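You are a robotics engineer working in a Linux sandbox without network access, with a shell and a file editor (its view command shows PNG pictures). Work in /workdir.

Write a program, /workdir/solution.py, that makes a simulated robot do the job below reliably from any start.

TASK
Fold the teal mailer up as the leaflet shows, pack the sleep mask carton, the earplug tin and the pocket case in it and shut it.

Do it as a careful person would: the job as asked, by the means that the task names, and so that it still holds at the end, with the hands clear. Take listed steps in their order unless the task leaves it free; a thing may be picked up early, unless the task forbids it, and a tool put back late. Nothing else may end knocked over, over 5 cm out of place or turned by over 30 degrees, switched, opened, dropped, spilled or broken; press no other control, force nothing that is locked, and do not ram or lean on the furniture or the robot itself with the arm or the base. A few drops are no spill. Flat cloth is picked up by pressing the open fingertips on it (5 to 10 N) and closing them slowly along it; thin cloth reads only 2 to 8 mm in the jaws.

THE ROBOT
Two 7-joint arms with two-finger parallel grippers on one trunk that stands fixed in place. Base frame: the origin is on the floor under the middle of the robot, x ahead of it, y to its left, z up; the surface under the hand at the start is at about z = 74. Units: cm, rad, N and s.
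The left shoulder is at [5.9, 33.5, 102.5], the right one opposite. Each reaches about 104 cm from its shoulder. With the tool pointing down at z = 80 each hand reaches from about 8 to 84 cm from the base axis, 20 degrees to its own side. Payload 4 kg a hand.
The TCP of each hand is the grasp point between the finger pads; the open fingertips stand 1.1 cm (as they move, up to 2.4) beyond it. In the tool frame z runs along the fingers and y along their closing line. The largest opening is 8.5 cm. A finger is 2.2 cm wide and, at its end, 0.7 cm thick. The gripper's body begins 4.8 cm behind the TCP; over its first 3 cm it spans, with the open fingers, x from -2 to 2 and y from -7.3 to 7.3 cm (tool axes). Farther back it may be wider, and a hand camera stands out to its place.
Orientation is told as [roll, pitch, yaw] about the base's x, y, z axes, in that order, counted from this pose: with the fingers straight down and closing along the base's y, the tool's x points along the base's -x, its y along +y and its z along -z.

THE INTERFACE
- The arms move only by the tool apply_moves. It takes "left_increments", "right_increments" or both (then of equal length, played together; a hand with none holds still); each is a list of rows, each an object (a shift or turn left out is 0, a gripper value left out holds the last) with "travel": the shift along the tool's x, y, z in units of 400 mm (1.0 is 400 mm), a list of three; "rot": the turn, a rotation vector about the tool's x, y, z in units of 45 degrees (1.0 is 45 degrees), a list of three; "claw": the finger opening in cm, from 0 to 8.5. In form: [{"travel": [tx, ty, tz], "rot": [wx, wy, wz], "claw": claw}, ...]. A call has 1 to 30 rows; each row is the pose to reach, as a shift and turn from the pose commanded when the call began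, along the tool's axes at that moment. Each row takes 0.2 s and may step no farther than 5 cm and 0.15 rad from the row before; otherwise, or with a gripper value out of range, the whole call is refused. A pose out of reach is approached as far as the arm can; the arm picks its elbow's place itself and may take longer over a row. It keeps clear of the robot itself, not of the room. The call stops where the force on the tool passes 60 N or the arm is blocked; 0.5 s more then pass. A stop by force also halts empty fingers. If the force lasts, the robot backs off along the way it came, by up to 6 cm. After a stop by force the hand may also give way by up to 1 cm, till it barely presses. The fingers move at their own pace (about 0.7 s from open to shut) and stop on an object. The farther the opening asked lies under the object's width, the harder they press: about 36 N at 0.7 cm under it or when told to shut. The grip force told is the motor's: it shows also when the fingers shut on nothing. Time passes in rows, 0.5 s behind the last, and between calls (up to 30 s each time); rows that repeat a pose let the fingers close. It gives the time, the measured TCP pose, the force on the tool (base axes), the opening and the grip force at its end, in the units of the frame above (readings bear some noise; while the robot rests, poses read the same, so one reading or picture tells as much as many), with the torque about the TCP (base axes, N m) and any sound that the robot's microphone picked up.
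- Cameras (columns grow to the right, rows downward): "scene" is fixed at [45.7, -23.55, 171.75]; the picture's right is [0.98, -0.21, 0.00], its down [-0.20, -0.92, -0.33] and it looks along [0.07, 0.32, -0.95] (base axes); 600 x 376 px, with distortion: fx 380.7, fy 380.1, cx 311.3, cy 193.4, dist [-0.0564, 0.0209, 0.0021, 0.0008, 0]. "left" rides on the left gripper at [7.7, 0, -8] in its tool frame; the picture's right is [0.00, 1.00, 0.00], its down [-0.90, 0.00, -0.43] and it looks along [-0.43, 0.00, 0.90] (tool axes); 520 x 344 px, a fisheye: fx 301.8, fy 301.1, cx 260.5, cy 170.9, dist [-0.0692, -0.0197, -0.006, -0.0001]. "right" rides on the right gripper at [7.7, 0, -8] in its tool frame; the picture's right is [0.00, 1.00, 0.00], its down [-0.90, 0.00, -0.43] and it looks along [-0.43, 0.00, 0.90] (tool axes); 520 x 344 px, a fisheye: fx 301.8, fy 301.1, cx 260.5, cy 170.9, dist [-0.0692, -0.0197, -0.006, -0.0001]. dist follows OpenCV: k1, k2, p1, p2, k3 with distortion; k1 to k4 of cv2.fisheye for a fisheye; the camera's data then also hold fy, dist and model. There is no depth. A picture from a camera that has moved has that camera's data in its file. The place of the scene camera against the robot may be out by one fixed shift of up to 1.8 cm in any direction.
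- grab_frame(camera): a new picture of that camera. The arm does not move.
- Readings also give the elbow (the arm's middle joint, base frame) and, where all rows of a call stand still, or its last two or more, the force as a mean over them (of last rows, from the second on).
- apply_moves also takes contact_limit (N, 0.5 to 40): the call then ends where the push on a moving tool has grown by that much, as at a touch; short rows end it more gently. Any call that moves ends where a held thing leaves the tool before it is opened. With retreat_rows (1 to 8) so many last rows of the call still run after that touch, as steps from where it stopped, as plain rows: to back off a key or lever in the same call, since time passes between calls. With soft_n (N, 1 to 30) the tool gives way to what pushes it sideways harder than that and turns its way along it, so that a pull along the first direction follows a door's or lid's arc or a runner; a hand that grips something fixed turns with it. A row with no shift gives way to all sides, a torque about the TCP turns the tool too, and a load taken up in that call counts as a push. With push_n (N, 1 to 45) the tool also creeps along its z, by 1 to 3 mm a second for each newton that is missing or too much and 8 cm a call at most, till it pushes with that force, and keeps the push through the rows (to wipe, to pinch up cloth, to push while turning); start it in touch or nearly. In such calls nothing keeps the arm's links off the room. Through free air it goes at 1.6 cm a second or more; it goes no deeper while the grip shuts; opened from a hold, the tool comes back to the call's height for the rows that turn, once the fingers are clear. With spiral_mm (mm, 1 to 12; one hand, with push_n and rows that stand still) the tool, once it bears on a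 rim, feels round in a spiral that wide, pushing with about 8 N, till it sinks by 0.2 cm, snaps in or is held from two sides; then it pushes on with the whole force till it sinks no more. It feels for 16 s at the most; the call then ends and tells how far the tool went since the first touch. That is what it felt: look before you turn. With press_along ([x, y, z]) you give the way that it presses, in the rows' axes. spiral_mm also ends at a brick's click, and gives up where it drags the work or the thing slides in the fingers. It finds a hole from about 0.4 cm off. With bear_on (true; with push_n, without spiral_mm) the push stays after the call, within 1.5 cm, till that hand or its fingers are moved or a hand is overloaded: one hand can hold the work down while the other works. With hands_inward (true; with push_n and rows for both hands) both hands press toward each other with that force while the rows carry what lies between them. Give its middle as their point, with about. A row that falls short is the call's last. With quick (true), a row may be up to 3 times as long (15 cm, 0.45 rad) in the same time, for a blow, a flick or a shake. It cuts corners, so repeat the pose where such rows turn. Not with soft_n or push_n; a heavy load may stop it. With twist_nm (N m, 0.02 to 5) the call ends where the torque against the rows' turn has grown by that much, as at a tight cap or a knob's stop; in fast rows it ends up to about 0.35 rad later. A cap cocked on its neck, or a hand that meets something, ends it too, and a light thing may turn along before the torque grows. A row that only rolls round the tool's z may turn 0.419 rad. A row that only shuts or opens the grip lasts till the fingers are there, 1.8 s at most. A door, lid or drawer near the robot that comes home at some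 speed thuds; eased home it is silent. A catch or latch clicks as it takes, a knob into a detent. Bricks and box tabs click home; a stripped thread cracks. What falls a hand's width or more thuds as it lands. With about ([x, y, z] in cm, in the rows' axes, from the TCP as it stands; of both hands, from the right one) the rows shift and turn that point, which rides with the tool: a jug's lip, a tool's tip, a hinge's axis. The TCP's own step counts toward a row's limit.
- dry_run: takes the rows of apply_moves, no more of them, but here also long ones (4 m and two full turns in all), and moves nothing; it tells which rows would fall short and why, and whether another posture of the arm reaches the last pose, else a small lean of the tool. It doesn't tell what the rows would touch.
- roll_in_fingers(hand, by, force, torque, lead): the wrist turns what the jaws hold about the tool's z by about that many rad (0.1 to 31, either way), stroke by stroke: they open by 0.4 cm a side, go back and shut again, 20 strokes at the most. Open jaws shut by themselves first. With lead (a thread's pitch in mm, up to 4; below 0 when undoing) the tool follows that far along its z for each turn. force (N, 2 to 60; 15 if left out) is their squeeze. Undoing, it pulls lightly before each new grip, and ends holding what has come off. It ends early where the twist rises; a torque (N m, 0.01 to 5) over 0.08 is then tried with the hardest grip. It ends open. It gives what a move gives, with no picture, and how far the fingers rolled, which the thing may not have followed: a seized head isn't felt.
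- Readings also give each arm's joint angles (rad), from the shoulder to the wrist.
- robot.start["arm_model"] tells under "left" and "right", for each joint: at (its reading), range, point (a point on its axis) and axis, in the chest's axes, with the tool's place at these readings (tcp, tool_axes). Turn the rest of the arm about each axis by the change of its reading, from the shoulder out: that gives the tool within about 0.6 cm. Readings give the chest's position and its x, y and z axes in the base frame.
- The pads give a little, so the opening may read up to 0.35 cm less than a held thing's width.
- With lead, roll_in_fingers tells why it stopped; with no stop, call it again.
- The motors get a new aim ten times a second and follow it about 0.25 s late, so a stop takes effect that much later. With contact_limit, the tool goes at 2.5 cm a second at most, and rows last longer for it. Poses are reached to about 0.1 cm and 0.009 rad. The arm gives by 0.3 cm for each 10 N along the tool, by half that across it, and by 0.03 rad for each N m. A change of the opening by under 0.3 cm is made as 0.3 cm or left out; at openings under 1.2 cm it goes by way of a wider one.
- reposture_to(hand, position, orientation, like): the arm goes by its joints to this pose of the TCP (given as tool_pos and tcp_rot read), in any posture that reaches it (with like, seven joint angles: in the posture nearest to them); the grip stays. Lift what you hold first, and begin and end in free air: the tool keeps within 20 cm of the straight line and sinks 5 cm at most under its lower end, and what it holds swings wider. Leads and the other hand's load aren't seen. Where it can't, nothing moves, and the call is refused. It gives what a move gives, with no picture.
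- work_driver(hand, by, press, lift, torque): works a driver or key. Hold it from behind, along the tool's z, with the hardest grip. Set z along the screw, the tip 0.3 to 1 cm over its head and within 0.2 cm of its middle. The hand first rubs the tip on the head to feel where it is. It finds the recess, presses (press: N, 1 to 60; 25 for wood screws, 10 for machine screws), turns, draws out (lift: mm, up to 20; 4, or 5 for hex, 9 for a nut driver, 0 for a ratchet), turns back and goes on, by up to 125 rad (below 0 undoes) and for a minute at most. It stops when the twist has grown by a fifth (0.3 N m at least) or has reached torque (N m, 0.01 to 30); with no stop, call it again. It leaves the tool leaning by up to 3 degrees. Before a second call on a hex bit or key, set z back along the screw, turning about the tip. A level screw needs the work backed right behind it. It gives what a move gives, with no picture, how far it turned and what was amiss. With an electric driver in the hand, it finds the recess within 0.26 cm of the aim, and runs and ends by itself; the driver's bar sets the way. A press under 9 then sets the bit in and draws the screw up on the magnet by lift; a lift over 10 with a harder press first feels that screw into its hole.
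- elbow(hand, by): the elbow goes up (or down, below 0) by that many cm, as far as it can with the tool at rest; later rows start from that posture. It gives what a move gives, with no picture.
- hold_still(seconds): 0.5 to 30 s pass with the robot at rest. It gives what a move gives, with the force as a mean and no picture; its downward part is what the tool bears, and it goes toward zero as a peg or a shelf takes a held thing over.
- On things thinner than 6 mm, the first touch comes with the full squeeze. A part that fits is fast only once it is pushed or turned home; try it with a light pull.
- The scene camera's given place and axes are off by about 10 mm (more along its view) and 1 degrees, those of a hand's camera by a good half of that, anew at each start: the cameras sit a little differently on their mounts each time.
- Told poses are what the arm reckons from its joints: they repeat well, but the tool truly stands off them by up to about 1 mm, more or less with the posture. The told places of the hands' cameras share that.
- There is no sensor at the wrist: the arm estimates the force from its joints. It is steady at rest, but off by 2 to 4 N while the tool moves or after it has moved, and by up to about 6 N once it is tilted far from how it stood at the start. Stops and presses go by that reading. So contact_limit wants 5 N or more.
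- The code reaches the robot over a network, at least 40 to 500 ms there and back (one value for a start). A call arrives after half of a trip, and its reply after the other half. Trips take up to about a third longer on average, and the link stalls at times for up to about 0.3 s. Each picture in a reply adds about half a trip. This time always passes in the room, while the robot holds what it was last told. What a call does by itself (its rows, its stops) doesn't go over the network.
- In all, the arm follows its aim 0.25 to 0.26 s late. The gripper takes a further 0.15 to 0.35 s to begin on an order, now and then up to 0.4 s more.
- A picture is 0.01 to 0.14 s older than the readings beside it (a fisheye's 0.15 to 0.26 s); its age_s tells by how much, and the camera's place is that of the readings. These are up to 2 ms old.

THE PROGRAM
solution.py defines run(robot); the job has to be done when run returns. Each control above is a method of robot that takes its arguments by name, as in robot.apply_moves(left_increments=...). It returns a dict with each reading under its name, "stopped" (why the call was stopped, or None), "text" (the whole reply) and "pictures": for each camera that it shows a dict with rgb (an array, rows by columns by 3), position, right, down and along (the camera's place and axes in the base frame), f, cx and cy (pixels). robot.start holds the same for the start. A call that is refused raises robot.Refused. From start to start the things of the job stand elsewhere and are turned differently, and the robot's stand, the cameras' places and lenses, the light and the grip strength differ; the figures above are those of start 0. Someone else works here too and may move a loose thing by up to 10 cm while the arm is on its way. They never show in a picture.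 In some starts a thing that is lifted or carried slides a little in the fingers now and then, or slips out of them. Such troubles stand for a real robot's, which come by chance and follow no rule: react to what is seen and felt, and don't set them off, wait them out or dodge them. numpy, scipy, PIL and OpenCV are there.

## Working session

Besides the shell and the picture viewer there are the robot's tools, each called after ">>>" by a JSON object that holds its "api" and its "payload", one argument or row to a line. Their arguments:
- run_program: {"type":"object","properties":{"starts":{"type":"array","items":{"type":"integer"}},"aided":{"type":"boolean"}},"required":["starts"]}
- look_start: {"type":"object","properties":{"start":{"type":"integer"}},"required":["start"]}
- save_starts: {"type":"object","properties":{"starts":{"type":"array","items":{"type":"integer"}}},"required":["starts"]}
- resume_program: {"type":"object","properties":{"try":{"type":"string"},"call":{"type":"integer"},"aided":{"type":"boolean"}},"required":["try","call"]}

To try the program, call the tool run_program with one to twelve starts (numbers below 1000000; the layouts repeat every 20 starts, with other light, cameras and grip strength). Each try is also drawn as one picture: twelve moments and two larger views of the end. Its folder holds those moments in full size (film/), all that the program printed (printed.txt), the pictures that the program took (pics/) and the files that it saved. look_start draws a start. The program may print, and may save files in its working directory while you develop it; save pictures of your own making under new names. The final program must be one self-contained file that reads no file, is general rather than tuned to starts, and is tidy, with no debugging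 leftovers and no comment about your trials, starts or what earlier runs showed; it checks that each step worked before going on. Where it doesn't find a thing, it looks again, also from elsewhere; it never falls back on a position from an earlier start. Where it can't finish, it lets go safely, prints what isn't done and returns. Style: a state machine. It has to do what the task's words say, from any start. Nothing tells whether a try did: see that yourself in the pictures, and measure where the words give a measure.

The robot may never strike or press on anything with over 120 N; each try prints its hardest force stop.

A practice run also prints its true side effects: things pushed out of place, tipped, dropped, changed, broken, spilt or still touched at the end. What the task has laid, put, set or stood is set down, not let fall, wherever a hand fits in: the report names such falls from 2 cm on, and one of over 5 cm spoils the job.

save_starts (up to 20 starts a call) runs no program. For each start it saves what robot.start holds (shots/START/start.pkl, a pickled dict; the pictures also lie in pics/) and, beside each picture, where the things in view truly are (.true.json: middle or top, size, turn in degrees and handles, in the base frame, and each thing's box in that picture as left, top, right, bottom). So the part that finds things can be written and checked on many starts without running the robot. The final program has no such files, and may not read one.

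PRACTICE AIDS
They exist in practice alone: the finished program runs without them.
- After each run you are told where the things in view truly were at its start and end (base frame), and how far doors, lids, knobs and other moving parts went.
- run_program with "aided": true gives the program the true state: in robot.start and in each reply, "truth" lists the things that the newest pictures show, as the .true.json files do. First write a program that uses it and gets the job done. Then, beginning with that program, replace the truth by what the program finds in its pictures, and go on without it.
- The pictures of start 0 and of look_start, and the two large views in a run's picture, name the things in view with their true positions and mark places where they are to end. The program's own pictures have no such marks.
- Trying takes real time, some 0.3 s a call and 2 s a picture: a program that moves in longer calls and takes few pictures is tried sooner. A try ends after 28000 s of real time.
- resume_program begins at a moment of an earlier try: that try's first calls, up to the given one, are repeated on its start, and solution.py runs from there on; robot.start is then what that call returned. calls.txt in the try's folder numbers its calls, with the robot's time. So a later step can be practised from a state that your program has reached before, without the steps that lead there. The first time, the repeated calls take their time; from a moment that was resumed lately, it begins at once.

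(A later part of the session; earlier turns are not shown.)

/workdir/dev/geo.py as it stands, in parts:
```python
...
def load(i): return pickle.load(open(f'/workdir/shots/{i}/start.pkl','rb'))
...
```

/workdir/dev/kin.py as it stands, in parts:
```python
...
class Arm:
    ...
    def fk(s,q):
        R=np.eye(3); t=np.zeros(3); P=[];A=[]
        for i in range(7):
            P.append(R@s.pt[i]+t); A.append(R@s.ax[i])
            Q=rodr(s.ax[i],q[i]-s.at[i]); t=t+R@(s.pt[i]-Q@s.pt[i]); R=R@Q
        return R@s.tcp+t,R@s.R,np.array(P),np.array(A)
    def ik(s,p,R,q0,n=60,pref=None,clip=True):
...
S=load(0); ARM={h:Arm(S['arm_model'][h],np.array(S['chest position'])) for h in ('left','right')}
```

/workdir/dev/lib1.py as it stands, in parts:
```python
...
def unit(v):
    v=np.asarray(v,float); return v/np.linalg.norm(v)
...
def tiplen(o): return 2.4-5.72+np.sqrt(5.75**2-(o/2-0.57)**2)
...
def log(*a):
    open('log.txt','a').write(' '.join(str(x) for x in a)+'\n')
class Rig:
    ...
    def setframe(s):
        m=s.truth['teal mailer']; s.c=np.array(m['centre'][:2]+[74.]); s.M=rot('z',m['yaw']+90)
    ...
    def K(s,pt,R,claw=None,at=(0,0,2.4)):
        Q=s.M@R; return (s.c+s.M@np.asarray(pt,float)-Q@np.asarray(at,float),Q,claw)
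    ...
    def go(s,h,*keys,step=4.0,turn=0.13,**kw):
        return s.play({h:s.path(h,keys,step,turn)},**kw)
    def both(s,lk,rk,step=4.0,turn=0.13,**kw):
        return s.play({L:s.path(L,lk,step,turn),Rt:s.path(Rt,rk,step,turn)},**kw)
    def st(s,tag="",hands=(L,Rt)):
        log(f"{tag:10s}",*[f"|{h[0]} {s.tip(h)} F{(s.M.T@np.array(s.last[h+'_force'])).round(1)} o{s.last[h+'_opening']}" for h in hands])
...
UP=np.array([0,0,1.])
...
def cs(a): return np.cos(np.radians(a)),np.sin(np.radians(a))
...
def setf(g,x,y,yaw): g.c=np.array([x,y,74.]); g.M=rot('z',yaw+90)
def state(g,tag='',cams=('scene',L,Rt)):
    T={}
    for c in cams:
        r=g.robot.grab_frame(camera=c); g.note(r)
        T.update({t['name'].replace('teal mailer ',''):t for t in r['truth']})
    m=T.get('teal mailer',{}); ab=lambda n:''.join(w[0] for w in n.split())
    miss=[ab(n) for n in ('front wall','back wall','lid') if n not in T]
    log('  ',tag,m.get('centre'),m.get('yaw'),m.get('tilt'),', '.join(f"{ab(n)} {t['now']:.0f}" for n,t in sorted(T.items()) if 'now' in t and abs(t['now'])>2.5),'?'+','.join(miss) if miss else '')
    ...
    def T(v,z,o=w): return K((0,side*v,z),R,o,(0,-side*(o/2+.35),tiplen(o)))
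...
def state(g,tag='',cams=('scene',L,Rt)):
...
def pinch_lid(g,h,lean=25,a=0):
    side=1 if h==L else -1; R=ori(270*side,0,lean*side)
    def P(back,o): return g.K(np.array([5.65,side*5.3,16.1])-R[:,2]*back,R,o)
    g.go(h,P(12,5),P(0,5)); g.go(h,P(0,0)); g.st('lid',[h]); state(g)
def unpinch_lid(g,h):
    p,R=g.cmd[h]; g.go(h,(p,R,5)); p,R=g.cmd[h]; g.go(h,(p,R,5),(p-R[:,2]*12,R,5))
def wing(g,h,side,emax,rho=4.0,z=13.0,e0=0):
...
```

```bash
cd /workdir/dev && cat > feas.py <<'EOF'
"""closed-form-ish feasibility: best joint margin over the elbow swivel"""
import numpy as np
from kin import *
R0=np.diag([-1.,1.,-1.])
def rot(ax,deg): return Rot.from_euler(ax,deg,degrees=True).as_matrix()
def ori(yaw,lu=0,lv=0): return Rot.from_rotvec(np.radians([-lv,lu,0])).as_matrix()@rot('z',yaw)@R0
def follow(h,poses,q0=None):
    A=ARM[h]; q=np.array(S[h+'_joint angles'] if q0 is None else q0,float); out=[]
    mid=A.lim.mean(1); half=(A.lim[:,1]-A.lim[:,0])/2
    pref=lambda q: -0.15*np.sign(q-mid)*((q-mid)/half)**4/half
    p0,Q0,_,_=A.fk(q)
    for p,R in poses:
        rv=Rot.from_matrix(Q0.T@R).as_rotvec(); n=int(max(np.linalg.norm(p-p0)/6,np.linalg.norm(rv)/0.3))+1
        for i in range(1,n+1):
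            q,e,P=A.ik(p0+(p-p0)*i/n,Q0@Rot.from_rotvec(rv*i/n).as_matrix(),q,n=14,pref=pref)
        out.append((q.copy(),e,P)); p0,Q0=p,R
    return out
if __name__=='__main__':
    for h in ARM: print(h,ARM[h].lim.round(2).tolist())
    for h in ARM:
        print(ARM[h].at, ARM[h].pt.round(1).tolist(), ARM[h].ax.round(2).tolist())
EOF
python3 feas.py
```

```text
left [[-3.05, 3.05], [-2.2, 2.2], [-3.05, 3.05], [0.03, 2.53], [-3.05, 3.05], [-2.04, 2.04], [-3.05, 3.05]]
right [[-3.05, 3.05], [-2.2, 2.2], [-3.05, 3.05], [0.03, 2.53], [-3.05, 3.05], [-2.04, 2.04], [-3.05, 3.05]]
[-0.17593  0.49096 -0.71087  1.47498  0.32585  1.29503  2.5775 ] [[6.0, 33.0, 89.6], [5.9, 33.5, 102.5], [15.6, 35.9, 121.0], [25.0, 37.1, 139.8], [41.7, 25.8, 134.3], [50.3, 20.3, 131.5], [50.3, 20.3, 114.7]] [[0.0, 0.0, -1.0], [-0.17, 0.98, 0.0], [0.46, 0.08, 0.88], [0.43, 0.85, -0.31], [0.81, -0.52, -0.27], [0.54, 0.84, 0.0], [0.0, -0.0, -1.0]]
[-0.24504  0.503   -0.87092  1.35228  0.38031  1.45648  2.53474] [[6.0, -33.0, 89.6], [5.9, -33.5, 102.5], [15.6, -36.6, 120.9], [25.1, -38.6, 139.6], [41.8, -26.3, 137.5], [50.4, -20.3, 136.3], [50.4, -20.2, 119.5]] [[0.0, 0.0, 1.0], [0.24, 0.97, 0.0], [-0.47, 0.12, -0.88], [-0.49, 0.79, 0.37], [-0.82, -0.57, 0.11], [-0.57, 0.82, -0.0], [-0.0, -0.0, 1.0]]
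```

```bash
cd /workdir && sed -i 's/side=1 if h==L else -1; R=ori(270\*side,0,lean\*side)/side=1 if h==L else -1; R=ori(90*side,0,lean*side)/' dev/lib1.py && cat > dev/exp.py <<'EOF'
def main(robot):
    g=Rig(robot); setf(g,48.7,15.2,-94); K=g.K
    g.only=('riw','rwt','fw')
    g.both([K((-4,16,22),ori(0),0),K((0,26,20),ori(90,0,50),0)],[K((-6,-10,16),ori(-100,0,-10),0),K((-1,-8.2,9),ori(0),0)])
    for z in (5.5,4.8):
        g.go(Rt,K((-1,-8.2,z),ori(0),0),step=0.3); g.st('press',[Rt]); state(g,cams=('scene',Rt))
    g.go(Rt,K((-1,-8.2,11),ori(0),0)); state(g,'off')
    g.only=('l','llw','rlw','tf','bw')
    g.go(Rt,K((-4,-12,27),ori(-40,0,-15),5),K((0,-12,29),ori(-90,0,-25),5))
    pinch_lid(g,Rt)
    wing(g,L,1,168)
    g.go(L,K((2,20,28),ori(90,0,40),5))
    unpinch_lid(g,Rt)
    g.both([K((5,13,29),ori(90,0,25),5)],[K((4,-22,28),ori(-90,0,-40),0),K((6,-26,20),ori(-90,0,-50),0)]); state(g); g.setframe()
    pinch_lid(g,L)
    wing(g,Rt,-1,168)
    unpinch_lid(g,L); state(g)
EOF
cat dev/lib1.py dev/exp.py > solution.py
```

```text
(no output)
```

>>> {"api": "resume_program", "payload": {
  "try": "040_start11",
  "call": 353,
  "aided": true
}}

```text
start 11: the program ran to its end; ended at 380 s after 1 calls; force stops 0; side effects: none; picture: runs/041_start11/film.png
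truly, at the start (base frame, cm): teal mailer middle [48.5, 13.8, 74.1], turned -94.0 degrees; sleep mask carton middle [53.1, -23.8, 75.3], turned 148.0 degrees; teal mailer inside top [48.9, 13.8, 74.3], turned -94.0 degrees; earplug tin middle [57.2, -17.5, 75.3], turned 136.0 degrees; pocket case middle [60.8, -11.5, 75.3], turned 152.0 degrees; teal mailer left outer wall middle [49.4, 25.8, 74.1], turned to -0.0 degrees (shut 90.0, open 0.0); teal mailer left wall top middle [49.6, 29.3, 74.1], turned to 0.0 degrees (shut 90.0, open 0.0); teal mailer left back ear middle [57.9, 24.2, 74.1], turned to 0.0 degrees (shut 90.0, open 0.0); teal mailer left front ear middle [40.6, 25.4, 74.1], turned to -0.0 degrees (shut 90.0, open 0.0); teal mailer back wall middle [57.3, 13.2, 74.1], turned to -0.0 degrees (shut 90.0, open 0.0); order tray middle [57.0, -17.9, 74.5], turned 146.0 degrees; teal mailer left inner wall middle [49.9, 32.7, 74.1], turned to 0.0 degrees (shut 90.0, open 0.0); teal mailer front wall middle [39.7, 14.5, 74.1], turned to 0.0 degrees (shut 90.0, open 0.0); teal mailer left lid wing middle [66.6, 22.5, 74.1], turned to 0.0 degrees (shut 90.0, open 0.0); teal mailer lid middle [65.9, 12.5, 74.1], turned to -0.0 degrees (shut 90.0, open 0.0); teal mailer right outer wall middle [47.6, 1.9, 74.1], turned to -0.0 degrees (shut 90.0, open 0.0)
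truly, at the end (base frame, cm): teal mailer middle [48.7, 15.2, 74.1], turned -94.0 degrees; sleep mask carton middle [53.1, -23.8, 75.3], turned 148.0 degrees; teal mailer inside top [49.1, 15.2, 74.3], turned -94.0 degrees; earplug tin middle [57.2, -17.5, 75.3], turned 136.0 degrees; pocket case middle [60.8, -11.5, 75.3], turned 152.0 degrees; teal mailer left lid wing middle [55.2, 24.8, 86.0], turned to 0.0 degrees (shut 90.0, open 0.0); teal mailer right wall top middle [48.1, 6.7, 80.5], turned to 80.5 degrees (shut 90.0, open 0.0); teal mailer right lid wing middle [53.5, 4.8, 86.0], turned to 8.3 degrees (shut 90.0, open 0.0); teal mailer left wall top middle [49.3, 23.7, 80.4], turned to 93.0 degrees (shut 90.0, open 0.0); teal mailer right inner wall middle [48.1, 7.1, 77.5], turned to 98.8 degrees (shut 90.0, open 0.0); teal mailer right outer wall middle [48.1, 6.4, 77.3], turned to 89.6 degrees (shut 90.0, open 0.0); teal mailer front wall middle [43.0, 15.6, 77.3], turned to 89.2 degrees (shut 90.0, open 0.0); teal mailer lid middle [54.6, 14.8, 85.9], turned to -0.8 degrees (shut 90.0, open 0.0); teal mailer tuck flap middle [54.8, 14.8, 94.2], turned to -0.0 degrees (shut 90.0, open 0.0); teal mailer right back ear middle [51.3, 6.5, 77.2], turned to 89.5 degrees (shut 90.0, open 0.0); teal mailer left outer wall middle [49.3, 24.0, 77.3], turned to 89.6 degrees (shut 90.0, open 0.0)
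truly, parts that move: teal mailer left outer wall turns from 90 (shut) to 0 (open) degrees: -0 at the start, -0 to 90.4 on the way, 89.6 at the end; teal mailer left wall top turns from 90 (shut) to 0 (open) degrees: 0 at the start, 0 to 93.9 on the way, 93 at the end; teal mailer left back ear turns from 90 (shut) to 0 (open) degrees: 0 at the start, 0 to 90 on the way, 89.5 at the end; teal mailer left front ear turns from 90 (shut) to 0 (open) degrees: -0 at the start, -0 to 90 on the way, 89.5 at the end; teal mailer back wall turns from 90 (shut) to 0 (open) degrees: -0 at the start, -0 to 89.3 on the way, 89.3 at the end; teal mailer left inner wall turns from 90 (shut) to 0 (open) degrees: 0 at the start, 0 to 99.4 on the way, 86.3 at the end; teal mailer front wall turns from 90 (shut) to 0 (open) degrees: 0 at the start, 0 to 89.2 on the way, 89.2 at the end; teal mailer left lid wing turns from 90 (shut) to 0 (open) degrees: 0 at the start, 0 to 0 on the way, 0 at the end
```

```bash
cd /workdir && dev/lg
```

```text
runs/041_start11
   ! ['right hand out of reach, approached as far as the arm can: row 2 (row 2: joint 7 at its end (1 is at the shoulder); short by 0.1 cm and 0.07 rad)']
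Traceback (most recent call last):
  File "solution.py", line 79, in run
    try: main(robot)
         ~~~~^^^^^^^
  File "solution.py", line 312, in main
    g.both([K((-4,16,22),ori(0),0),K((0,26,20),ori(90,0,50),0)],[K((-6,-10,16),ori(-100,0,-10),0),K((-1,-8.2,9),ori(0),0)])
    ~~~~~~^^^^^^^^^^^^^^^^^^^^^^^^^^^^^^^^^^^^^^^^^^^^^^^^^^^^^^^^^^^^^^^^^^^^^^^^^^^^^^^^^^^^^^^^^^^^^^^^^^^^^^^^^^^^^^^^^
  File "solution.py", line 66, in both
    return s.play({L:s.path(L,lk,step,turn),Rt:s.path(Rt,rk,step,turn)},**kw)
           ~~~~~~^^^^^^^^^^^^^^^^^^^^^^^^^^^^^^^^^^^^^^^^^^^^^^^^^^^^^^^^^^^^
  File "solution.py", line 62, in play
    if any('out of reach' in l or 'short' in l for l in extra): raise Stop()
                                                                ^^^^^^^^^^^^
<run_path>.Stop

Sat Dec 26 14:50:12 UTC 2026
```

```bash
cd /workdir && cat >> dev/lib1.py <<'EOF'
def swingtwist(h,R):
    w=-R[:,2]; ax=np.cross(UP,w); n=np.linalg.norm(ax)
    sw=ax/n*np.arctan2(n,w[2]) if n>1e-9 else np.zeros(3)
    T=Rot.from_rotvec(-sw).as_matrix()@R@R0; y=np.degrees(np.arctan2(T[1,0],T[0,0]))
    lo=-40 if h==L else -320
    return np.r_[sw,np.radians((y-lo)%360+lo)]
def _path(s,h,keys,step=4.0,turn=0.13):
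    p,R=s.cmd[h]; out=[]
    for k in keys:
        q,Q=k[0],k[1]; c=k[2] if len(k)>2 else None
        st=k[3] if len(k)>3 else step
        q=p if q is None else np.asarray(q,float); Q=R if Q is None else Q
        a,b=swingtwist(h,R),swingtwist(h,Q)
        n=max(1,int(np.ceil(max(np.linalg.norm(q-p)/st,np.linalg.norm(b-a)/turn*1.1)-1e-6)))
        for i in range(1,n+1):
            m=a+(b-a)*i/n
            out.append((p+(q-p)*i/n,Rot.from_rotvec(m[:3]).as_matrix()@rot('z',np.degrees(m[3]))@R0,c))
        p,R=q,Q
    return out
Rig.path=_path
EOF
cat dev/lib1.py dev/exp.py > solution.py
```

```text
(no output)
```

>>> {"api": "resume_program", "payload": {
  "try": "040_start11",
  "call": 353,
  "aided": true
}}

```text
start 11: the program ran to its end; ended at 380 s after 1 calls; force stops 0; side effects: none; picture: runs/042_start11/film.png
truly, at the start (base frame, cm): teal mailer middle [48.5, 13.8, 74.1], turned -94.0 degrees; sleep mask carton middle [53.1, -23.8, 75.3], turned 148.0 degrees; teal mailer inside top [48.9, 13.8, 74.3], turned -94.0 degrees; earplug tin middle [57.2, -17.5, 75.3], turned 136.0 degrees; pocket case middle [60.8, -11.5, 75.3], turned 152.0 degrees; teal mailer left outer wall middle [49.4, 25.8, 74.1], turned to -0.0 degrees (shut 90.0, open 0.0); teal mailer left wall top middle [49.6, 29.3, 74.1], turned to 0.0 degrees (shut 90.0, open 0.0); teal mailer left back ear middle [57.9, 24.2, 74.1], turned to 0.0 degrees (shut 90.0, open 0.0); teal mailer left front ear middle [40.6, 25.4, 74.1], turned to -0.0 degrees (shut 90.0, open 0.0); teal mailer back wall middle [57.3, 13.2, 74.1], turned to -0.0 degrees (shut 90.0, open 0.0); order tray middle [57.0, -17.9, 74.5], turned 146.0 degrees; teal mailer left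 inner wall middle [49.9, 32.7, 74.1], turned to 0.0 degrees (shut 90.0, open 0.0); teal mailer front wall middle [39.7, 14.5, 74.1], turned to 0.0 degrees (shut 90.0, open 0.0); teal mailer left lid wing middle [66.6, 22.5, 74.1], turned to 0.0 degrees (shut 90.0, open 0.0); teal mailer lid middle [65.9, 12.5, 74.1], turned to -0.0 degrees (shut 90.0, open 0.0); teal mailer right outer wall middle [47.6, 1.9, 74.1], turned to -0.0 degrees (shut 90.0, open 0.0)
truly, at the end (base frame, cm): teal mailer middle [48.7, 15.2, 74.1], turned -94.0 degrees; sleep mask carton middle [53.1, -23.8, 75.3], turned 148.0 degrees; teal mailer inside top [49.1, 15.2, 74.3], turned -94.0 degrees; earplug tin middle [57.2, -17.5, 75.3], turned 136.0 degrees; pocket case middle [60.8, -11.5, 75.3], turned 152.0 degrees; teal mailer right wall top middle [48.1, 6.7, 80.5], turned to 80.5 degrees (shut 90.0, open 0.0); teal mailer right lid wing middle [53.5, 4.8, 86.0], turned to 8.3 degrees (shut 90.0, open 0.0); teal mailer right front ear middle [44.9, 6.9, 77.2], turned to 89.5 degrees (shut 90.0, open 0.0); teal mailer right inner wall middle [48.1, 7.1, 77.5], turned to 98.8 degrees (shut 90.0, open 0.0); teal mailer left lid wing middle [55.2, 24.8, 86.0], turned to 0.0 degrees (shut 90.0, open 0.0); teal mailer right outer wall middle [48.1, 6.4, 77.3], turned to 89.6 degrees (shut 90.0, open 0.0); teal mailer front wall middle [43.0, 15.6, 77.3], turned to 89.2 degrees (shut 90.0, open 0.0); teal mailer lid middle [54.6, 14.8, 85.9], turned to -0.8 degrees (shut 90.0, open 0.0); teal mailer tuck flap middle [54.8, 14.8, 94.2], turned to -0.0 degrees (shut 90.0, open 0.0); teal mailer left wall top middle [49.3, 23.7, 80.4], turned to 93.0 degrees (shut 90.0, open 0.0); teal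 mailer back wall middle [54.4, 14.8, 77.3], turned to 89.3 degrees (shut 90.0, open 0.0)
truly, parts that move: teal mailer left outer wall turns from 90 (shut) to 0 (open) degrees: -0 at the start, -0 to 89.6 on the way, 89.6 at the end; teal mailer left wall top turns from 90 (shut) to 0 (open) degrees: 0 at the start, 0 to 93 on the way, 93 at the end; teal mailer left back ear turns from 90 (shut) to 0 (open) degrees: 0 at the start, 0 to 89.5 on the way, 89.5 at the end; teal mailer left front ear turns from 90 (shut) to 0 (open) degrees: -0 at the start, -0 to 89.5 on the way, 89.5 at the end; teal mailer back wall turns from 90 (shut) to 0 (open) degrees: -0 at the start, -0 to 89.3 on the way, 89.3 at the end; teal mailer left inner wall turns from 90 (shut) to 0 (open) degrees: 0 at the start, 0 to 86.3 on the way, 86.3 at the end; teal mailer front wall turns from 90 (shut) to 0 (open) degrees: 0 at the start, 0 to 89.2 on the way, 89.2 at the end; teal mailer left lid wing turns from 90 (shut) to 0 (open) degrees: 0 at the start, 0 to 0 on the way, 0 at the end
```

```bash
cd /workdir && dev/lg
```

```text
runs/042_start11
   ! ['right hand out of reach, approached as far as the arm can: row 3 (row 3: joint 7 at its end (1 is at the shoulder); short by 0.2 cm and 0.14 rad)']
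Traceback (most recent call last):
  File "solution.py", line 79, in run
    try: main(robot)
         ~~~~^^^^^^^
  File "solution.py", line 332, in main
    g.both([K((-4,16,22),ori(0),0),K((0,26,20),ori(90,0,50),0)],[K((-6,-10,16),ori(-100,0,-10),0),K((-1,-8.2,9),ori(0),0)])
    ~~~~~~^^^^^^^^^^^^^^^^^^^^^^^^^^^^^^^^^^^^^^^^^^^^^^^^^^^^^^^^^^^^^^^^^^^^^^^^^^^^^^^^^^^^^^^^^^^^^^^^^^^^^^^^^^^^^^^^^
  File "solution.py", line 66, in both
    return s.play({L:s.path(L,lk,step,turn),Rt:s.path(Rt,rk,step,turn)},**kw)
           ~~~~~~^^^^^^^^^^^^^^^^^^^^^^^^^^^^^^^^^^^^^^^^^^^^^^^^^^^^^^^^^^^^
  File "solution.py", line 62, in play
    if any('out of reach' in l or 'short' in l for l in extra): raise Stop()
                                                                ^^^^^^^^^^^^
<run_path>.Stop

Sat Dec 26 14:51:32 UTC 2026
```

```bash
cd /workdir && cp dev/exp.py /tmp/exp_keep.py && cat > dev/exp.py <<'EOF'
def main(robot):
    g=Rig(robot); setf(g,48.7,15.2,-94); K=g.K
    for h in (L,Rt): log(h,g.last[h+'_joint angles'],g.last[h+'_elbow'],g.last[h+'_tool_pos'],np.degrees(swingtwist(h,g.cmd[h][1])))
EOF
cat dev/lib1.py dev/exp.py > solution.py; cp /tmp/exp_keep.py dev/exp.py; ls runs/040_start11/pics | head -3; python3 -c "
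import json;d=json.load(open('runs/038_start11/pics/'+sorted(__import__('os').listdir('runs/038_start11/pics'))[0]));print(d.keys())"; head -c 600 runs/040_start11/calls.txt | head -3; ls runs/040_start11
```

```text
404_left.json
404_left.png
408_scene.json
dict_keys(['position', 'right', 'down', 'along', 'f', 'cx', 'cy', 'fy', 'dist', 'model', 'age_s'])
1 5.7 s apply_moves
2 7.2 s apply_moves
3 9.2 s apply_moves
calls.txt
film
film.png
log.txt
pics
printed.txt
solution.py
```

>>> {"api": "resume_program", "payload": {
  "try": "040_start11",
  "call": 353,
  "aided": true
}}

```text
start 11: the program ran to its end; ended at 378 s after 0 calls; force stops 0; side effects: none; picture: runs/043_start11/film.png
truly, at the start (base frame, cm): teal mailer middle [48.5, 13.8, 74.1], turned -94.0 degrees; sleep mask carton middle [53.1, -23.8, 75.3], turned 148.0 degrees; teal mailer inside top [48.9, 13.8, 74.3], turned -94.0 degrees; earplug tin middle [57.2, -17.5, 75.3], turned 136.0 degrees; pocket case middle [60.8, -11.5, 75.3], turned 152.0 degrees; teal mailer left outer wall middle [49.4, 25.8, 74.1], turned to -0.0 degrees (shut 90.0, open 0.0); teal mailer left wall top middle [49.6, 29.3, 74.1], turned to 0.0 degrees (shut 90.0, open 0.0); teal mailer left back ear middle [57.9, 24.2, 74.1], turned to 0.0 degrees (shut 90.0, open 0.0); teal mailer left front ear middle [40.6, 25.4, 74.1], turned to -0.0 degrees (shut 90.0, open 0.0); teal mailer back wall middle [57.3, 13.2, 74.1], turned to -0.0 degrees (shut 90.0, open 0.0); order tray middle [57.0, -17.9, 74.5], turned 146.0 degrees; teal mailer left inner wall middle [49.9, 32.7, 74.1], turned to 0.0 degrees (shut 90.0, open 0.0); teal mailer front wall middle [39.7, 14.5, 74.1], turned to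 0.0 degrees (shut 90.0, open 0.0); teal mailer left lid wing middle [66.6, 22.5, 74.1], turned to 0.0 degrees (shut 90.0, open 0.0); teal mailer lid middle [65.9, 12.5, 74.1], turned to -0.0 degrees (shut 90.0, open 0.0); teal mailer right outer wall middle [47.6, 1.9, 74.1], turned to -0.0 degrees (shut 90.0, open 0.0)
truly, at the end (base frame, cm): teal mailer middle [48.7, 15.2, 74.1], turned -94.0 degrees; sleep mask carton middle [53.1, -23.8, 75.3], turned 148.0 degrees; teal mailer inside top [49.1, 15.2, 74.3], turned -94.0 degrees; earplug tin middle [57.2, -17.5, 75.3], turned 136.0 degrees; pocket case middle [60.8, -11.5, 75.3], turned 152.0 degrees; teal mailer left lid wing middle [55.2, 24.8, 86.0], turned to 0.0 degrees (shut 90.0, open 0.0); teal mailer left wall top middle [49.3, 23.7, 80.4], turned to 93.0 degrees (shut 90.0, open 0.0); teal mailer left inner wall middle [49.2, 23.3, 77.3], turned to 86.3 degrees (shut 90.0, open 0.0); teal mailer left outer wall middle [49.3, 24.0, 77.3], turned to 89.6 degrees (shut 90.0, open 0.0); teal mailer lid middle [54.6, 14.8, 85.9], turned to -0.8 degrees (shut 90.0, open 0.0); teal mailer left front ear middle [46.1, 23.9, 77.2], turned to 89.5 degrees (shut 90.0, open 0.0); teal mailer left back ear middle [52.4, 23.5, 77.2], turned to 89.5 degrees (shut 90.0, open 0.0); teal mailer right wall top middle [48.1, 6.7, 80.5], turned to 80.5 degrees (shut 90.0, open 0.0); teal mailer tuck flap middle [54.8, 14.8, 94.2], turned to -0.0 degrees (shut 90.0, open 0.0); teal mailer right front ear middle [44.9, 6.9, 77.2], turned to 89.5 degrees (shut 90.0, open 0.0); teal mailer right lid wing middle [53.5, 4.8, 86.0], turned to 8.3 degrees (shut 90.0, open 0.0)
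truly, parts that move: teal mailer left outer wall turns from 90 (shut) to 0 (open) degrees: -0 at the start, -0 to 89.6 on the way, 89.6 at the end; teal mailer left wall top turns from 90 (shut) to 0 (open) degrees: 0 at the start, 0 to 93 on the way, 93 at the end; teal mailer left back ear turns from 90 (shut) to 0 (open) degrees: 0 at the start, 0 to 89.5 on the way, 89.5 at the end; teal mailer left front ear turns from 90 (shut) to 0 (open) degrees: -0 at the start, -0 to 89.5 on the way, 89.5 at the end; teal mailer back wall turns from 90 (shut) to 0 (open) degrees: -0 at the start, -0 to -0 on the way, -0 at the end; teal mailer left inner wall turns from 90 (shut) to 0 (open) degrees: 0 at the start, 0 to 86.3 on the way, 86.3 at the end; teal mailer front wall turns from 90 (shut) to 0 (open) degrees: 0 at the start, 0 to 0 on the way, 0 at the end; teal mailer left lid wing turns from 90 (shut) to 0 (open) degrees: 0 at the start, 0 to 0 on the way, 0 at the end
```

```bash
cd /workdir && dev/lg
```

```text
runs/043_start11
left [-0.302, 0.651, -0.794, 1.773, 0.552, 0.953, 2.492] [29.79, 41.2, 136.19] [48.74, 23.46, 87.44] [-0.29  0.02  0.   -4.01]
right [0.052, 1.093, -1.456, 1.658, 1.192, 1.091, 2.976] [43.12, -32.2, 122.42] [42.09, 9.28, 89.37] [  19.61   -3.22    0.   -273.45]
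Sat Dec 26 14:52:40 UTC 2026
```

```bash
cd /workdir && sed -i 's/lo=-40 if h==L else -320/lo=-40 if h==L else -260/' dev/lib1.py && sed -i 's/\[K((-6,-10,16),ori(-100,0,-10),0),K((-1,-8.2,9)/[K((-6,-10,16),ori(0,0,-10),0),K((-1,-8.2,9)/' dev/exp.py && cat dev/lib1.py dev/exp.py > solution.py
```

```text
(no output)
```

>>> {"api": "resume_program", "payload": {
  "try": "040_start11",
  "call": 353,
  "aided": true
}}

```text
start 11: the program ran to its end; ended at 443 s after 58 calls; force stops 0; side effects: none; picture: runs/044_start11/film.png
truly, at the start (base frame, cm): teal mailer middle [48.5, 13.8, 74.1], turned -94.0 degrees; sleep mask carton middle [53.1, -23.8, 75.3], turned 148.0 degrees; teal mailer inside top [48.9, 13.8, 74.3], turned -94.0 degrees; earplug tin middle [57.2, -17.5, 75.3], turned 136.0 degrees; pocket case middle [60.8, -11.5, 75.3], turned 152.0 degrees; teal mailer left outer wall middle [49.4, 25.8, 74.1], turned to -0.0 degrees (shut 90.0, open 0.0); teal mailer left wall top middle [49.6, 29.3, 74.1], turned to 0.0 degrees (shut 90.0, open 0.0); teal mailer left back ear middle [57.9, 24.2, 74.1], turned to 0.0 degrees (shut 90.0, open 0.0); teal mailer left front ear middle [40.6, 25.4, 74.1], turned to -0.0 degrees (shut 90.0, open 0.0); teal mailer back wall middle [57.3, 13.2, 74.1], turned to -0.0 degrees (shut 90.0, open 0.0); order tray middle [57.0, -17.9, 74.5], turned 146.0 degrees; teal mailer left inner wall middle [49.9, 32.7, 74.1], turned to 0.0 degrees (shut 90.0, open 0.0); teal mailer front wall middle [39.7, 14.5, 74.1], turned to 0.0 degrees (shut 90.0, open 0.0); teal mailer left lid wing middle [66.6, 22.5, 74.1], turned to 0.0 degrees (shut 90.0, open 0.0); teal mailer lid middle [65.9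, 12.5, 74.1], turned to -0.0 degrees (shut 90.0, open 0.0); teal mailer right outer wall middle [47.6, 1.9, 74.1], turned to -0.0 degrees (shut 90.0, open 0.0)
truly, at the end (base frame, cm): teal mailer middle [48.6, 15.1, 74.1], turned -94.0 degrees; sleep mask carton middle [53.1, -23.8, 75.3], turned 148.0 degrees; teal mailer inside top [49.0, 15.1, 74.3], turned -94.0 degrees; earplug tin middle [57.2, -17.5, 75.3], turned 136.0 degrees; pocket case middle [60.8, -11.5, 75.3], turned 152.0 degrees; teal mailer right lid wing middle [51.4, 7.2, 86.0], turned to 89.0 degrees (shut 90.0, open 0.0); teal mailer tuck flap middle [54.3, 14.7, 94.2], turned to 0.1 degrees (shut 90.0, open 0.0); teal mailer right wall top middle [48.0, 6.6, 80.4], turned to 92.9 degrees (shut 90.0, open 0.0); teal mailer right outer wall middle [48.0, 6.3, 77.3], turned to 89.6 degrees (shut 90.0, open 0.0); teal mailer left lid wing middle [52.5, 22.6, 86.0], turned to 89.8 degrees (shut 90.0, open 0.0); teal mailer right inner wall middle [48.0, 7.0, 77.3], turned to 86.4 degrees (shut 90.0, open 0.0); teal mailer lid middle [54.3, 14.7, 85.9], turned to 0.3 degrees (shut 90.0, open 0.0); teal mailer back wall middle [54.2, 14.7, 77.3], turned to 89.7 degrees (shut 90.0, open 0.0); teal mailer left wall top middle [49.2, 23.6, 80.4], turned to 93.0 degrees (shut 90.0, open 0.0); order tray middle [57.0, -17.9, 74.5], turned 146.0 degrees; teal mailer front wall middle [42.9, 15.5, 77.3], turned to 89.4 degrees (shut 90.0, open 0.0)
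truly, parts that move: teal mailer left outer wall turns from 90 (shut) to 0 (open) degrees: -0 at the start, -0 to 89.6 on the way, 89.6 at the end; teal mailer left wall top turns from 90 (shut) to 0 (open) degrees: 0 at the start, 0 to 93 on the way, 93 at the end; teal mailer left back ear turns from 90 (shut) to 0 (open) degrees: 0 at the start, 0 to 89.5 on the way, 89.5 at the end; teal mailer left front ear turns from 90 (shut) to 0 (open) degrees: -0 at the start, -0 to 89.5 on the way, 89.5 at the end; teal mailer back wall turns from 90 (shut) to 0 (open) degrees: -0 at the start, -0 to 89.7 on the way, 89.7 at the end; teal mailer left inner wall turns from 90 (shut) to 0 (open) degrees: 0 at the start, 0 to 86.4 on the way, 86.4 at the end; teal mailer front wall turns from 90 (shut) to 0 (open) degrees: 0 at the start, 0 to 89.4 on the way, 89.4 at the end; teal mailer left lid wing turns from 90 (shut) to 0 (open) degrees: 0 at the start, 0 to 165.6 on the way, 89.8 at the end
```

```bash
cd /workdir && dev/lg
```

```text
runs/044_start11
press      |r [-1.   -8.03  6.6 ] F[-2.4 -3.7 19.1] o0.0
    [48.7, 15.2, 74.1] -94.0 0 fw 89, riw 94, rwt 86
press      |r [-0.98 -7.99  6.52] F[-4.3 -6.6 29.5] o0.0
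    [48.7, 15.2, 74.1] -94.0 0 fw 89, riw 86, rwt 94
   off [48.7, 15.1, 74.1] -94.0 0 fw 89, riw 86, rwt 93
lid        |r [ 5.64 -5.25 16.11] F[-2.2  0.1  0.6] o0.27
    [48.6, 15.1, 74.2] -94.0 0 bw 89, llw 0, l 0, rlw 8, tf -0
80         |l [ 1.87  9.12 12.98] F[-0.7 -1.5  0.4] o0.0 |r [ 5.65 -5.31 16.1 ] F[-3.8 -1.3  0.7] o0.3
    [48.3, 15.0, 74.2] -93.0 0 bw 89, llw 75, l -0, rlw 8, tf 1
max        |l [ 3.96  3.97 12.93] F[-2.9 -2.3 -0.6] o0.0 |r [ 5.71 -5.26 16.13] F[-1.6 -1.2  0.9] o0.3
    [48.6, 15.1, 74.2] -94.0 0 bw 89, llw 166, l 0, rlw 8, tf 0
   rest [48.6, 15.1, 74.2] -94.0 0 bw 90, llw 90, l 0, rlw 8, tf 0
    [48.6, 15.1, 74.1] -94.0 0 llw 90, l 0, rlw 8, tf 0
lid        |l [ 5.67  5.25 16.04] F[-0.8 -2.4  0.5] o0.27
    [48.6, 15.1, 74.1] -94.0 0 bw 90, llw 90, l 0, rlw 8, tf 0
80         |l [ 5.63  5.32 16.05] F[-2.8 -0.7  0.9] o0.3 |r [ 1.86 -9.14 13.  ] F[ 0.4 -0.8  0.8] o0.0
    [48.3, 15.3, 74.2] -95.0 0 bw 90, llw 90, l -0, rlw 77, tf 1
max        |l [ 5.68  5.29 16.05] F[-1.2 -1.7 -0.3] o0.3 |r [ 3.96 -3.97 13.01] F[-3.3  0.7 -0.4] o0.0
    [48.7, 15.1, 74.2] -93.0 0 bw 90, llw 90, l 0, rlw 165, tf 0
   rest [48.6, 15.1, 74.2] -94.0 0 bw 90, llw 90, l 0, rlw 89, tf 0
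    [48.6, 15.1, 74.1] -94.0 0 bw 90, llw 90, l 0, rlw 89, tf 0
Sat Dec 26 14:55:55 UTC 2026
```

```bash
cd /workdir/dev && cat > t_side.py <<'EOF'
from feas import *
np.set_printoptions(precision=2,suppress=True,linewidth=200)
for bx,by in ((48.6,15.1),(33,24),(42,28)):
    c=np.array([bx,by,74.])
    def T(phi,th):
        f,p=np.radians([phi,phi+th]); e=np.array([-np.sin(p),0,np.cos(p)])
        tip=np.array([5.65-10.95*np.sin(f),-5.2,6.435+10.95*np.cos(f)])+4.3*e
        z=np.array([0,1.,0]); R=np.c_[-e,np.cross(z,-e),z]
        return c+tip-2.4*z,R
    seq=[(c+[6,-26,20],ori(-90,0,-50)),(c+[6,-22,22],ori(-90,0,-90)),(c+[6,-22,22],ori(-180,0,-90)),T(0,0),T(25,25),T(50,55),T(55,97)]
    print(bx,by)
    for q,e,P in follow('right',seq): print(q,round(e,2),P[3],P[5])
EOF
python3 t_side.py; tail -1 ../runs/044_start11/calls.txt
```

```text
48.6 15.1
[-0.54  0.86 -0.87  1.65 -0.36  0.79  1.73] 0.0 [ 32.61 -49.84 130.42] [ 54.6  -34.63 113.87]
[-0.72  1.48 -1.2   1.67 -0.51  0.74  2.15] 0.0 [ 36.8  -61.33 106.97] [ 54.59 -37.85  95.97]
[-0.6   1.26 -0.86  1.68 -0.95  0.97  0.91] 0.0 [ 38.52 -56.09 115.93] [ 54.57 -37.85  95.98]
[-0.25  1.21 -0.75  1.66 -1.35  0.91 -0.43] 0.0 [ 43.85 -43.28 117.77] [ 54.22 -23.45  95.68]
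[-0.32  1.3  -0.85  1.92 -1.48  0.76  0.77] 0.0 [ 44.05 -46.61 114.26] [ 46.29 -23.45  93.12]
[-0.31  1.47 -0.79  1.99 -1.56  0.76  2.02] 0.0 [ 45.54 -46.58 107.3 ] [ 41.68 -23.45  86.36]
[-0.29  1.52 -0.74  1.9  -1.48  0.8   2.78] 0.0 [ 46.03 -45.76 104.9 ] [ 43.24 -23.45  82.92]
33 24
[-0.53  0.73 -1.1   2.14 -0.59  0.32  1.78] 0.0 [ 29.41 -47.68 134.24] [ 39.   -25.73 113.87]
[-0.69  1.73 -1.41  2.2  -0.38  0.06  2.17] 0.0 [ 37.4  -60.35  96.32] [ 38.99 -28.95  95.97]
[-0.68  1.67 -1.36  2.2  -1.1   0.12  1.31] 0.0 [ 37.89 -60.24  98.87] [ 38.97 -28.95  95.99]
[-0.23  2.11 -1.83  2.06 -0.94 -0.46 -0.21] 0.0 [ 41.24 -42.49  81.5 ] [ 38.62 -14.55  95.68]
[-0.21  2.07 -1.58  2.25 -0.22 -0.5  -0.02] 0.0 [ 42.19 -42.01  82.96] [ 30.7  -14.55  93.1 ]
[-0.17  2.   -1.19  2.27  0.55 -0.61  0.28] 0.0 [ 43.72 -40.58  85.42] [ 26.11 -14.55  86.33]
[-0.08  1.8  -0.93  2.18  0.97 -0.78  0.57] 0.0 [ 46.86 -37.19  93.29] [ 27.68 -14.55  82.89]
42 28
[-0.33  0.81 -0.94  1.83 -0.43  0.46  1.61] 0.0 [ 34.19 -43.43 131.96] [ 48.   -21.73 113.87]
[-0.54  1.67 -1.41  1.89 -0.38  0.24  2.1 ] 0.0 [ 41.4  -55.53  99.13] [ 47.99 -24.95  95.97]
[-0.5   1.47 -1.19  1.89 -1.08  0.44  1.14] 0.0 [ 42.33 -53.68 107.45] [ 47.97 -24.95  95.98]
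[-0.12  1.42 -1.12  1.73 -1.62  0.46 -0.04] 0.0 [ 47.13 -38.94 109.2 ] [ 47.62 -10.55  95.69]
[-0.01  1.34 -0.91  1.95 -2.01  0.74  1.21] 0.0 [ 46.82 -34.11 112.69] [ 39.7  -10.55  93.13]
[ 0.21  1.35 -0.59  2.01 -2.07  1.11  2.23] 0.0 [ 46.2  -24.97 112.  ] [ 35.08 -10.55  86.37]
[ 0.36  1.35 -0.36  1.92 -2.06  1.31  2.91] 0.0 [ 44.62 -19.28 112.05] [ 36.64 -10.55  82.92]
411 442.4 s grab_frame
```

```bash
cd /workdir && cat >> dev/lib1.py <<'EOF'
def TK(g,phi,th,r=4.3,v=-5.2,o=None):
    f,p=np.radians([phi,phi+th]); e=np.array([-np.sin(p),0,np.cos(p)])
    tip=np.array([5.65-10.95*np.sin(f),v,6.435+10.95*np.cos(f)])+r*e
    z=np.array([0,1.,0]); return g.K(tip,np.c_[-e,np.cross(z,-e),z],o)
def LT(g,phi,d=5,v=4,gap=0,lu=15,lv=25):
    c,s=cs(phi); return g.K((5.65-d*s+(0.7+gap)*c,v,6.435+d*c+(0.7+gap)*s),ori(90,lu,lv),0)
EOF
sed -i 's/lo=-40 if h==L else -260/lo=-40 if h==L else -290/' dev/lib1.py
cat > dev/exp.py <<'EOF'
def main(robot):
    g=Rig(robot); setf(g,48.6,15.1,-94); K=g.K
    g.only=('l','llw','rlw','tf')
    g.both([K((10,20,25),ori(90,15,25),0)],[K((6,-22,22),ori(-90,0,-75),4),K((6,-22,22),ori(-180,0,-85),4),TK(g,0,0,v=-14,o=4)])
    log(g.last['right_joint angles'])
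    g.go(Rt,TK(g,0,0,o=4)); g.go(Rt,TK(g,0,0,o=0)); g.st('pinch',[Rt]); state(g)
    p0=(0,0)
    for p1 in ((25,28),(42,47),(52,60),(52,85),(52,97)):
        g.go(Rt,*[TK(g,*x) for x in np.linspace(p0,p1,6)[1:]]); p0=p1; g.st(f'{p1}',[Rt]); state(g)
    log(g.last['right_joint angles'])
    g.go(Rt,*[TK(g,*x) for x in np.linspace(p0,(40,55),7)[1:]]); state(g,'back')
    g.go(Rt,TK(g,40,55,o=4)); g.go(Rt,TK(g,40,55,o=4),TK(g,40,55,v=-13,o=4)); state(g,'rest')
EOF
cat dev/lib1.py dev/exp.py > solution.py
```

```text
(no output)
```

>>> {"api": "resume_program", "payload": {
  "try": "044_start11",
  "call": 411,
  "aided": true
}}

```text
start 11: the program ran to its end; ended at 480 s after 36 calls; force stops 0; side effects: order box flap is still touched; picture: runs/045_start11/film.png
truly, at the start (base frame, cm): teal mailer middle [48.5, 13.8, 74.1], turned -94.0 degrees; sleep mask carton middle [53.1, -23.8, 75.3], turned 148.0 degrees; teal mailer inside top [48.9, 13.8, 74.3], turned -94.0 degrees; earplug tin middle [57.2, -17.5, 75.3], turned 136.0 degrees; pocket case middle [60.8, -11.5, 75.3], turned 152.0 degrees; teal mailer left outer wall middle [49.4, 25.8, 74.1], turned to -0.0 degrees (shut 90.0, open 0.0); teal mailer left wall top middle [49.6, 29.3, 74.1], turned to 0.0 degrees (shut 90.0, open 0.0); teal mailer left back ear middle [57.9, 24.2, 74.1], turned to 0.0 degrees (shut 90.0, open 0.0); teal mailer left front ear middle [40.6, 25.4, 74.1], turned to -0.0 degrees (shut 90.0, open 0.0); teal mailer back wall middle [57.3, 13.2, 74.1], turned to -0.0 degrees (shut 90.0, open 0.0); order tray middle [57.0, -17.9, 74.5], turned 146.0 degrees; teal mailer left inner wall middle [49.9, 32.7, 74.1], turned to 0.0 degrees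 (shut 90.0, open 0.0); teal mailer front wall middle [39.7, 14.5, 74.1], turned to 0.0 degrees (shut 90.0, open 0.0); teal mailer left lid wing middle [66.6, 22.5, 74.1], turned to 0.0 degrees (shut 90.0, open 0.0); teal mailer lid middle [65.9, 12.5, 74.1], turned to -0.0 degrees (shut 90.0, open 0.0); teal mailer right outer wall middle [47.6, 1.9, 74.1], turned to -0.0 degrees (shut 90.0, open 0.0)
truly, at the end (base frame, cm): teal mailer middle [57.1, 13.1, 79.5], turned -74.0 degrees; sleep mask carton middle [53.1, -23.8, 75.3], turned 148.0 degrees; teal mailer inside top [57.0, 13.1, 79.9], turned -74.0 degrees; earplug tin middle [57.2, -17.5, 75.3], turned 136.0 degrees; pocket case middle [60.8, -11.5, 75.3], turned 152.0 degrees; teal mailer tuck flap middle [39.6, 8.0, 86.6], turned to 10.1 degrees (shut 90.0, open 0.0); teal mailer right lid wing middle [49.6, 2.8, 84.5], turned to 88.9 degrees (shut 90.0, open 0.0); teal mailer lid middle [47.5, 10.3, 86.8], turned to 14.3 degrees (shut 90.0, open 0.0); teal mailer right wall top middle [53.7, 3.2, 81.3], turned to 92.8 degrees (shut 90.0, open 0.0); teal mailer right inner wall middle [56.4, 4.4, 80.4], turned to 86.6 degrees (shut 90.0, open 0.0); teal mailer right outer wall middle [56.6, 3.7, 80.4], turned to 89.6 degrees (shut 90.0, open 0.0); teal mailer left lid wing middle [45.3, 17.7, 84.5], turned to 89.8 degrees (shut 90.0, open 0.0); teal mailer back wall middle [55.7, 12.7, 85.8], turned to 90.6 degrees (shut 90.0, open 0.0); teal mailer front wall middle [52.6, 11.8, 75.0], turned to 89.5 degrees (shut 90.0, open 0.0); teal mailer left back ear middle [52.8, 20.7, 83.4], turned to 89.5 degrees (shut 90.0, open 0.0); teal mailer left outer wall middle [51.7, 20.7, 80.4], turned to 89.6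 degrees (shut 90.0, open 0.0)
truly, parts that move: teal mailer left outer wall turns from 90 (shut) to 0 (open) degrees: -0 at the start, -0 to 89.6 on the way, 89.6 at the end; teal mailer left wall top turns from 90 (shut) to 0 (open) degrees: 0 at the start, 0 to 93 on the way, 92.9 at the end; teal mailer left back ear turns from 90 (shut) to 0 (open) degrees: 0 at the start, 0 to 89.5 on the way, 89.5 at the end; teal mailer left front ear turns from 90 (shut) to 0 (open) degrees: -0 at the start, -0 to 89.5 on the way, 89.5 at the end; teal mailer back wall turns from 90 (shut) to 0 (open) degrees: -0 at the start, -0 to 91.2 on the way, 90.6 at the end; teal mailer left inner wall turns from 90 (shut) to 0 (open) degrees: 0 at the start, 0 to 86.4 on the way, 86.4 at the end; teal mailer front wall turns from 90 (shut) to 0 (open) degrees: 0 at the start, 0 to 89.5 on the way, 89.5 at the end; teal mailer left lid wing turns from 90 (shut) to 0 (open) degrees: 0 at the start, 0 to 165.6 on the way, 89.8 at the end
```

```bash
cd /workdir && dev/lg
```

```text
runs/045_start11
[-0.593, 1.353, -1.026, 1.805, -1.033, 0.681, -0.536]
pinch      |r [ 5.68 -5.22 21.74] F[-1.8  1.  -0.9] o0.3
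    [48.5, 15.1, 74.1] -94.0 0 llw 90, l 0, rlw 89, tf -0
(25, 28)   |r [-2.39 -5.23 19.08] F[-0.4  3.5  1.2] o0.3
    [49.2, 15.1, 74.2] -94.0 1 llw 90, l 25, rlw 89, tf 24
(42, 47)   |r [-6.06 -5.23 14.7 ] F[-0.8  3.9  3.2] o0.27
    [61.1, 14.3, 79.2] -94.0 66 llw 90, l 14, rlw 89, tf 8
(52, 60)   |r [-7.01 -5.17 11.58] F[-2.4  2.1  0.2] o0.3
    [61.9, 14.2, 82.2] -94.0 82 llw 90, l 14, rlw 89, tf 14
(52, 85)   |r [-5.96 -5.19 10.03] F[-4.1  2.4  2.1] o0.3
    [62.5, 14.2, 89.2] -94.0 106 llw 90, l 14, rlw 89, tf 15
(52, 97)   |r [-5.21 -5.24  9.52] F[-3.   2.7  0.7] o0.3
    [61.7, 14.2, 92.7] -94.0 117 llw 90, l 15, rlw 89, tf 15
[-0.576, 2.059, -1.328, 1.965, 0.154, 0.054, 1.412]
   back [61.3, 14.2, 79.3] -94.0 65 llw 90, l 15, rlw 89, tf 14
   rest [57.1, 13.1, 79.5] -74.0 73 llw 90, l 14, rlw 89, tf 10
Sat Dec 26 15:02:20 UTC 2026
```

```bash
cd /workdir && cat >> dev/lib1.py <<'EOF'
def hold_roll(g,h,side,u=3.6,lean=60,depth=0.6):
    R=ori(180*side,0,lean*side); at=(0,-0.7*np.sign(R[2,1]),2.4)
    P=lambda z,v=8.6: g.K((u,side*v,z),R,0,at)
    g.go(h,P(14,16),P(8.5,10),P(7.2)); g.go(h,P(6.57-depth),step=0.4); g.st('hold',[h])
def CG(g,phi,th,gap=0,v=-5.0,r=3.9,dl=4.0):
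    f,p=np.radians([phi,phi+th]); e=np.array([-np.sin(p),0,np.cos(p)]); d=np.array([-np.sin(f),0,np.cos(f)])
    n=lambda a: np.array([a[2],0,-a[0]])
    H=np.array([5.65,v,6.435])+10.95*d; A=H+r*e+0.135*n(e); B=H-dl*d+0.135*n(d)
    y=unit(B-A); z=np.array([0,1.,0]); x=np.cross(y,z)
    if x[2]<0: x=-x; y=-y
    o=min(8.5,np.linalg.norm(B-A)+gap)
    return g.K((A+B)/2,np.c_[x,y,z],o,(-1.1,0,tiplen(o)))
EOF
cat > dev/exp.py <<'EOF'
def main(robot):
    g=Rig(robot); setf(g,48.6,15.1,-94); K=g.K
    g.only=('l','llw','rlw','tf')
    g.both([K((6,22,22),ori(140,0,45),0)],[K((6,-22,22),ori(-90,0,-75),4),K((6,-22,22),ori(-180,0,-85),4),TK(g,0,0,v=-14,o=4)])
    hold_roll(g,L,1)
    g.go(Rt,TK(g,0,0,o=4)); g.go(Rt,TK(g,0,0,o=0)); g.st('pinch',[Rt]); state(g)
    p0=(0,0)
    for p1 in ((42,15),(80,10),(42,45),(42,97),(42,52)):
        g.go(Rt,*[TK(g,*x) for x in np.linspace(p0,p1,8)[1:]]); p0=p1; g.st(f'{p1}'); state(g)
    log(g.last['right_joint angles'])
    g.go(Rt,TK(g,42,52,o=4)); g.go(Rt,TK(g,42,52,o=4),TK(g,42,52,v=-11,o=4)); state(g,'rest')
    g.go(Rt,CG(g,32,40,1.5,-11),CG(g,32,40,1.5)); state(g,'cage')
    p0=(32,40)
    for p1 in ((42,52),(46,80),(50,108),(69,107)):
        g.go(Rt,*[CG(g,*x) for x in np.linspace(p0,p1,7)[1:]]); p0=p1; g.st(f'{p1}'); state(g)
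EOF
cat dev/lib1.py dev/exp.py > solution.py
```

```text
(no output)
```

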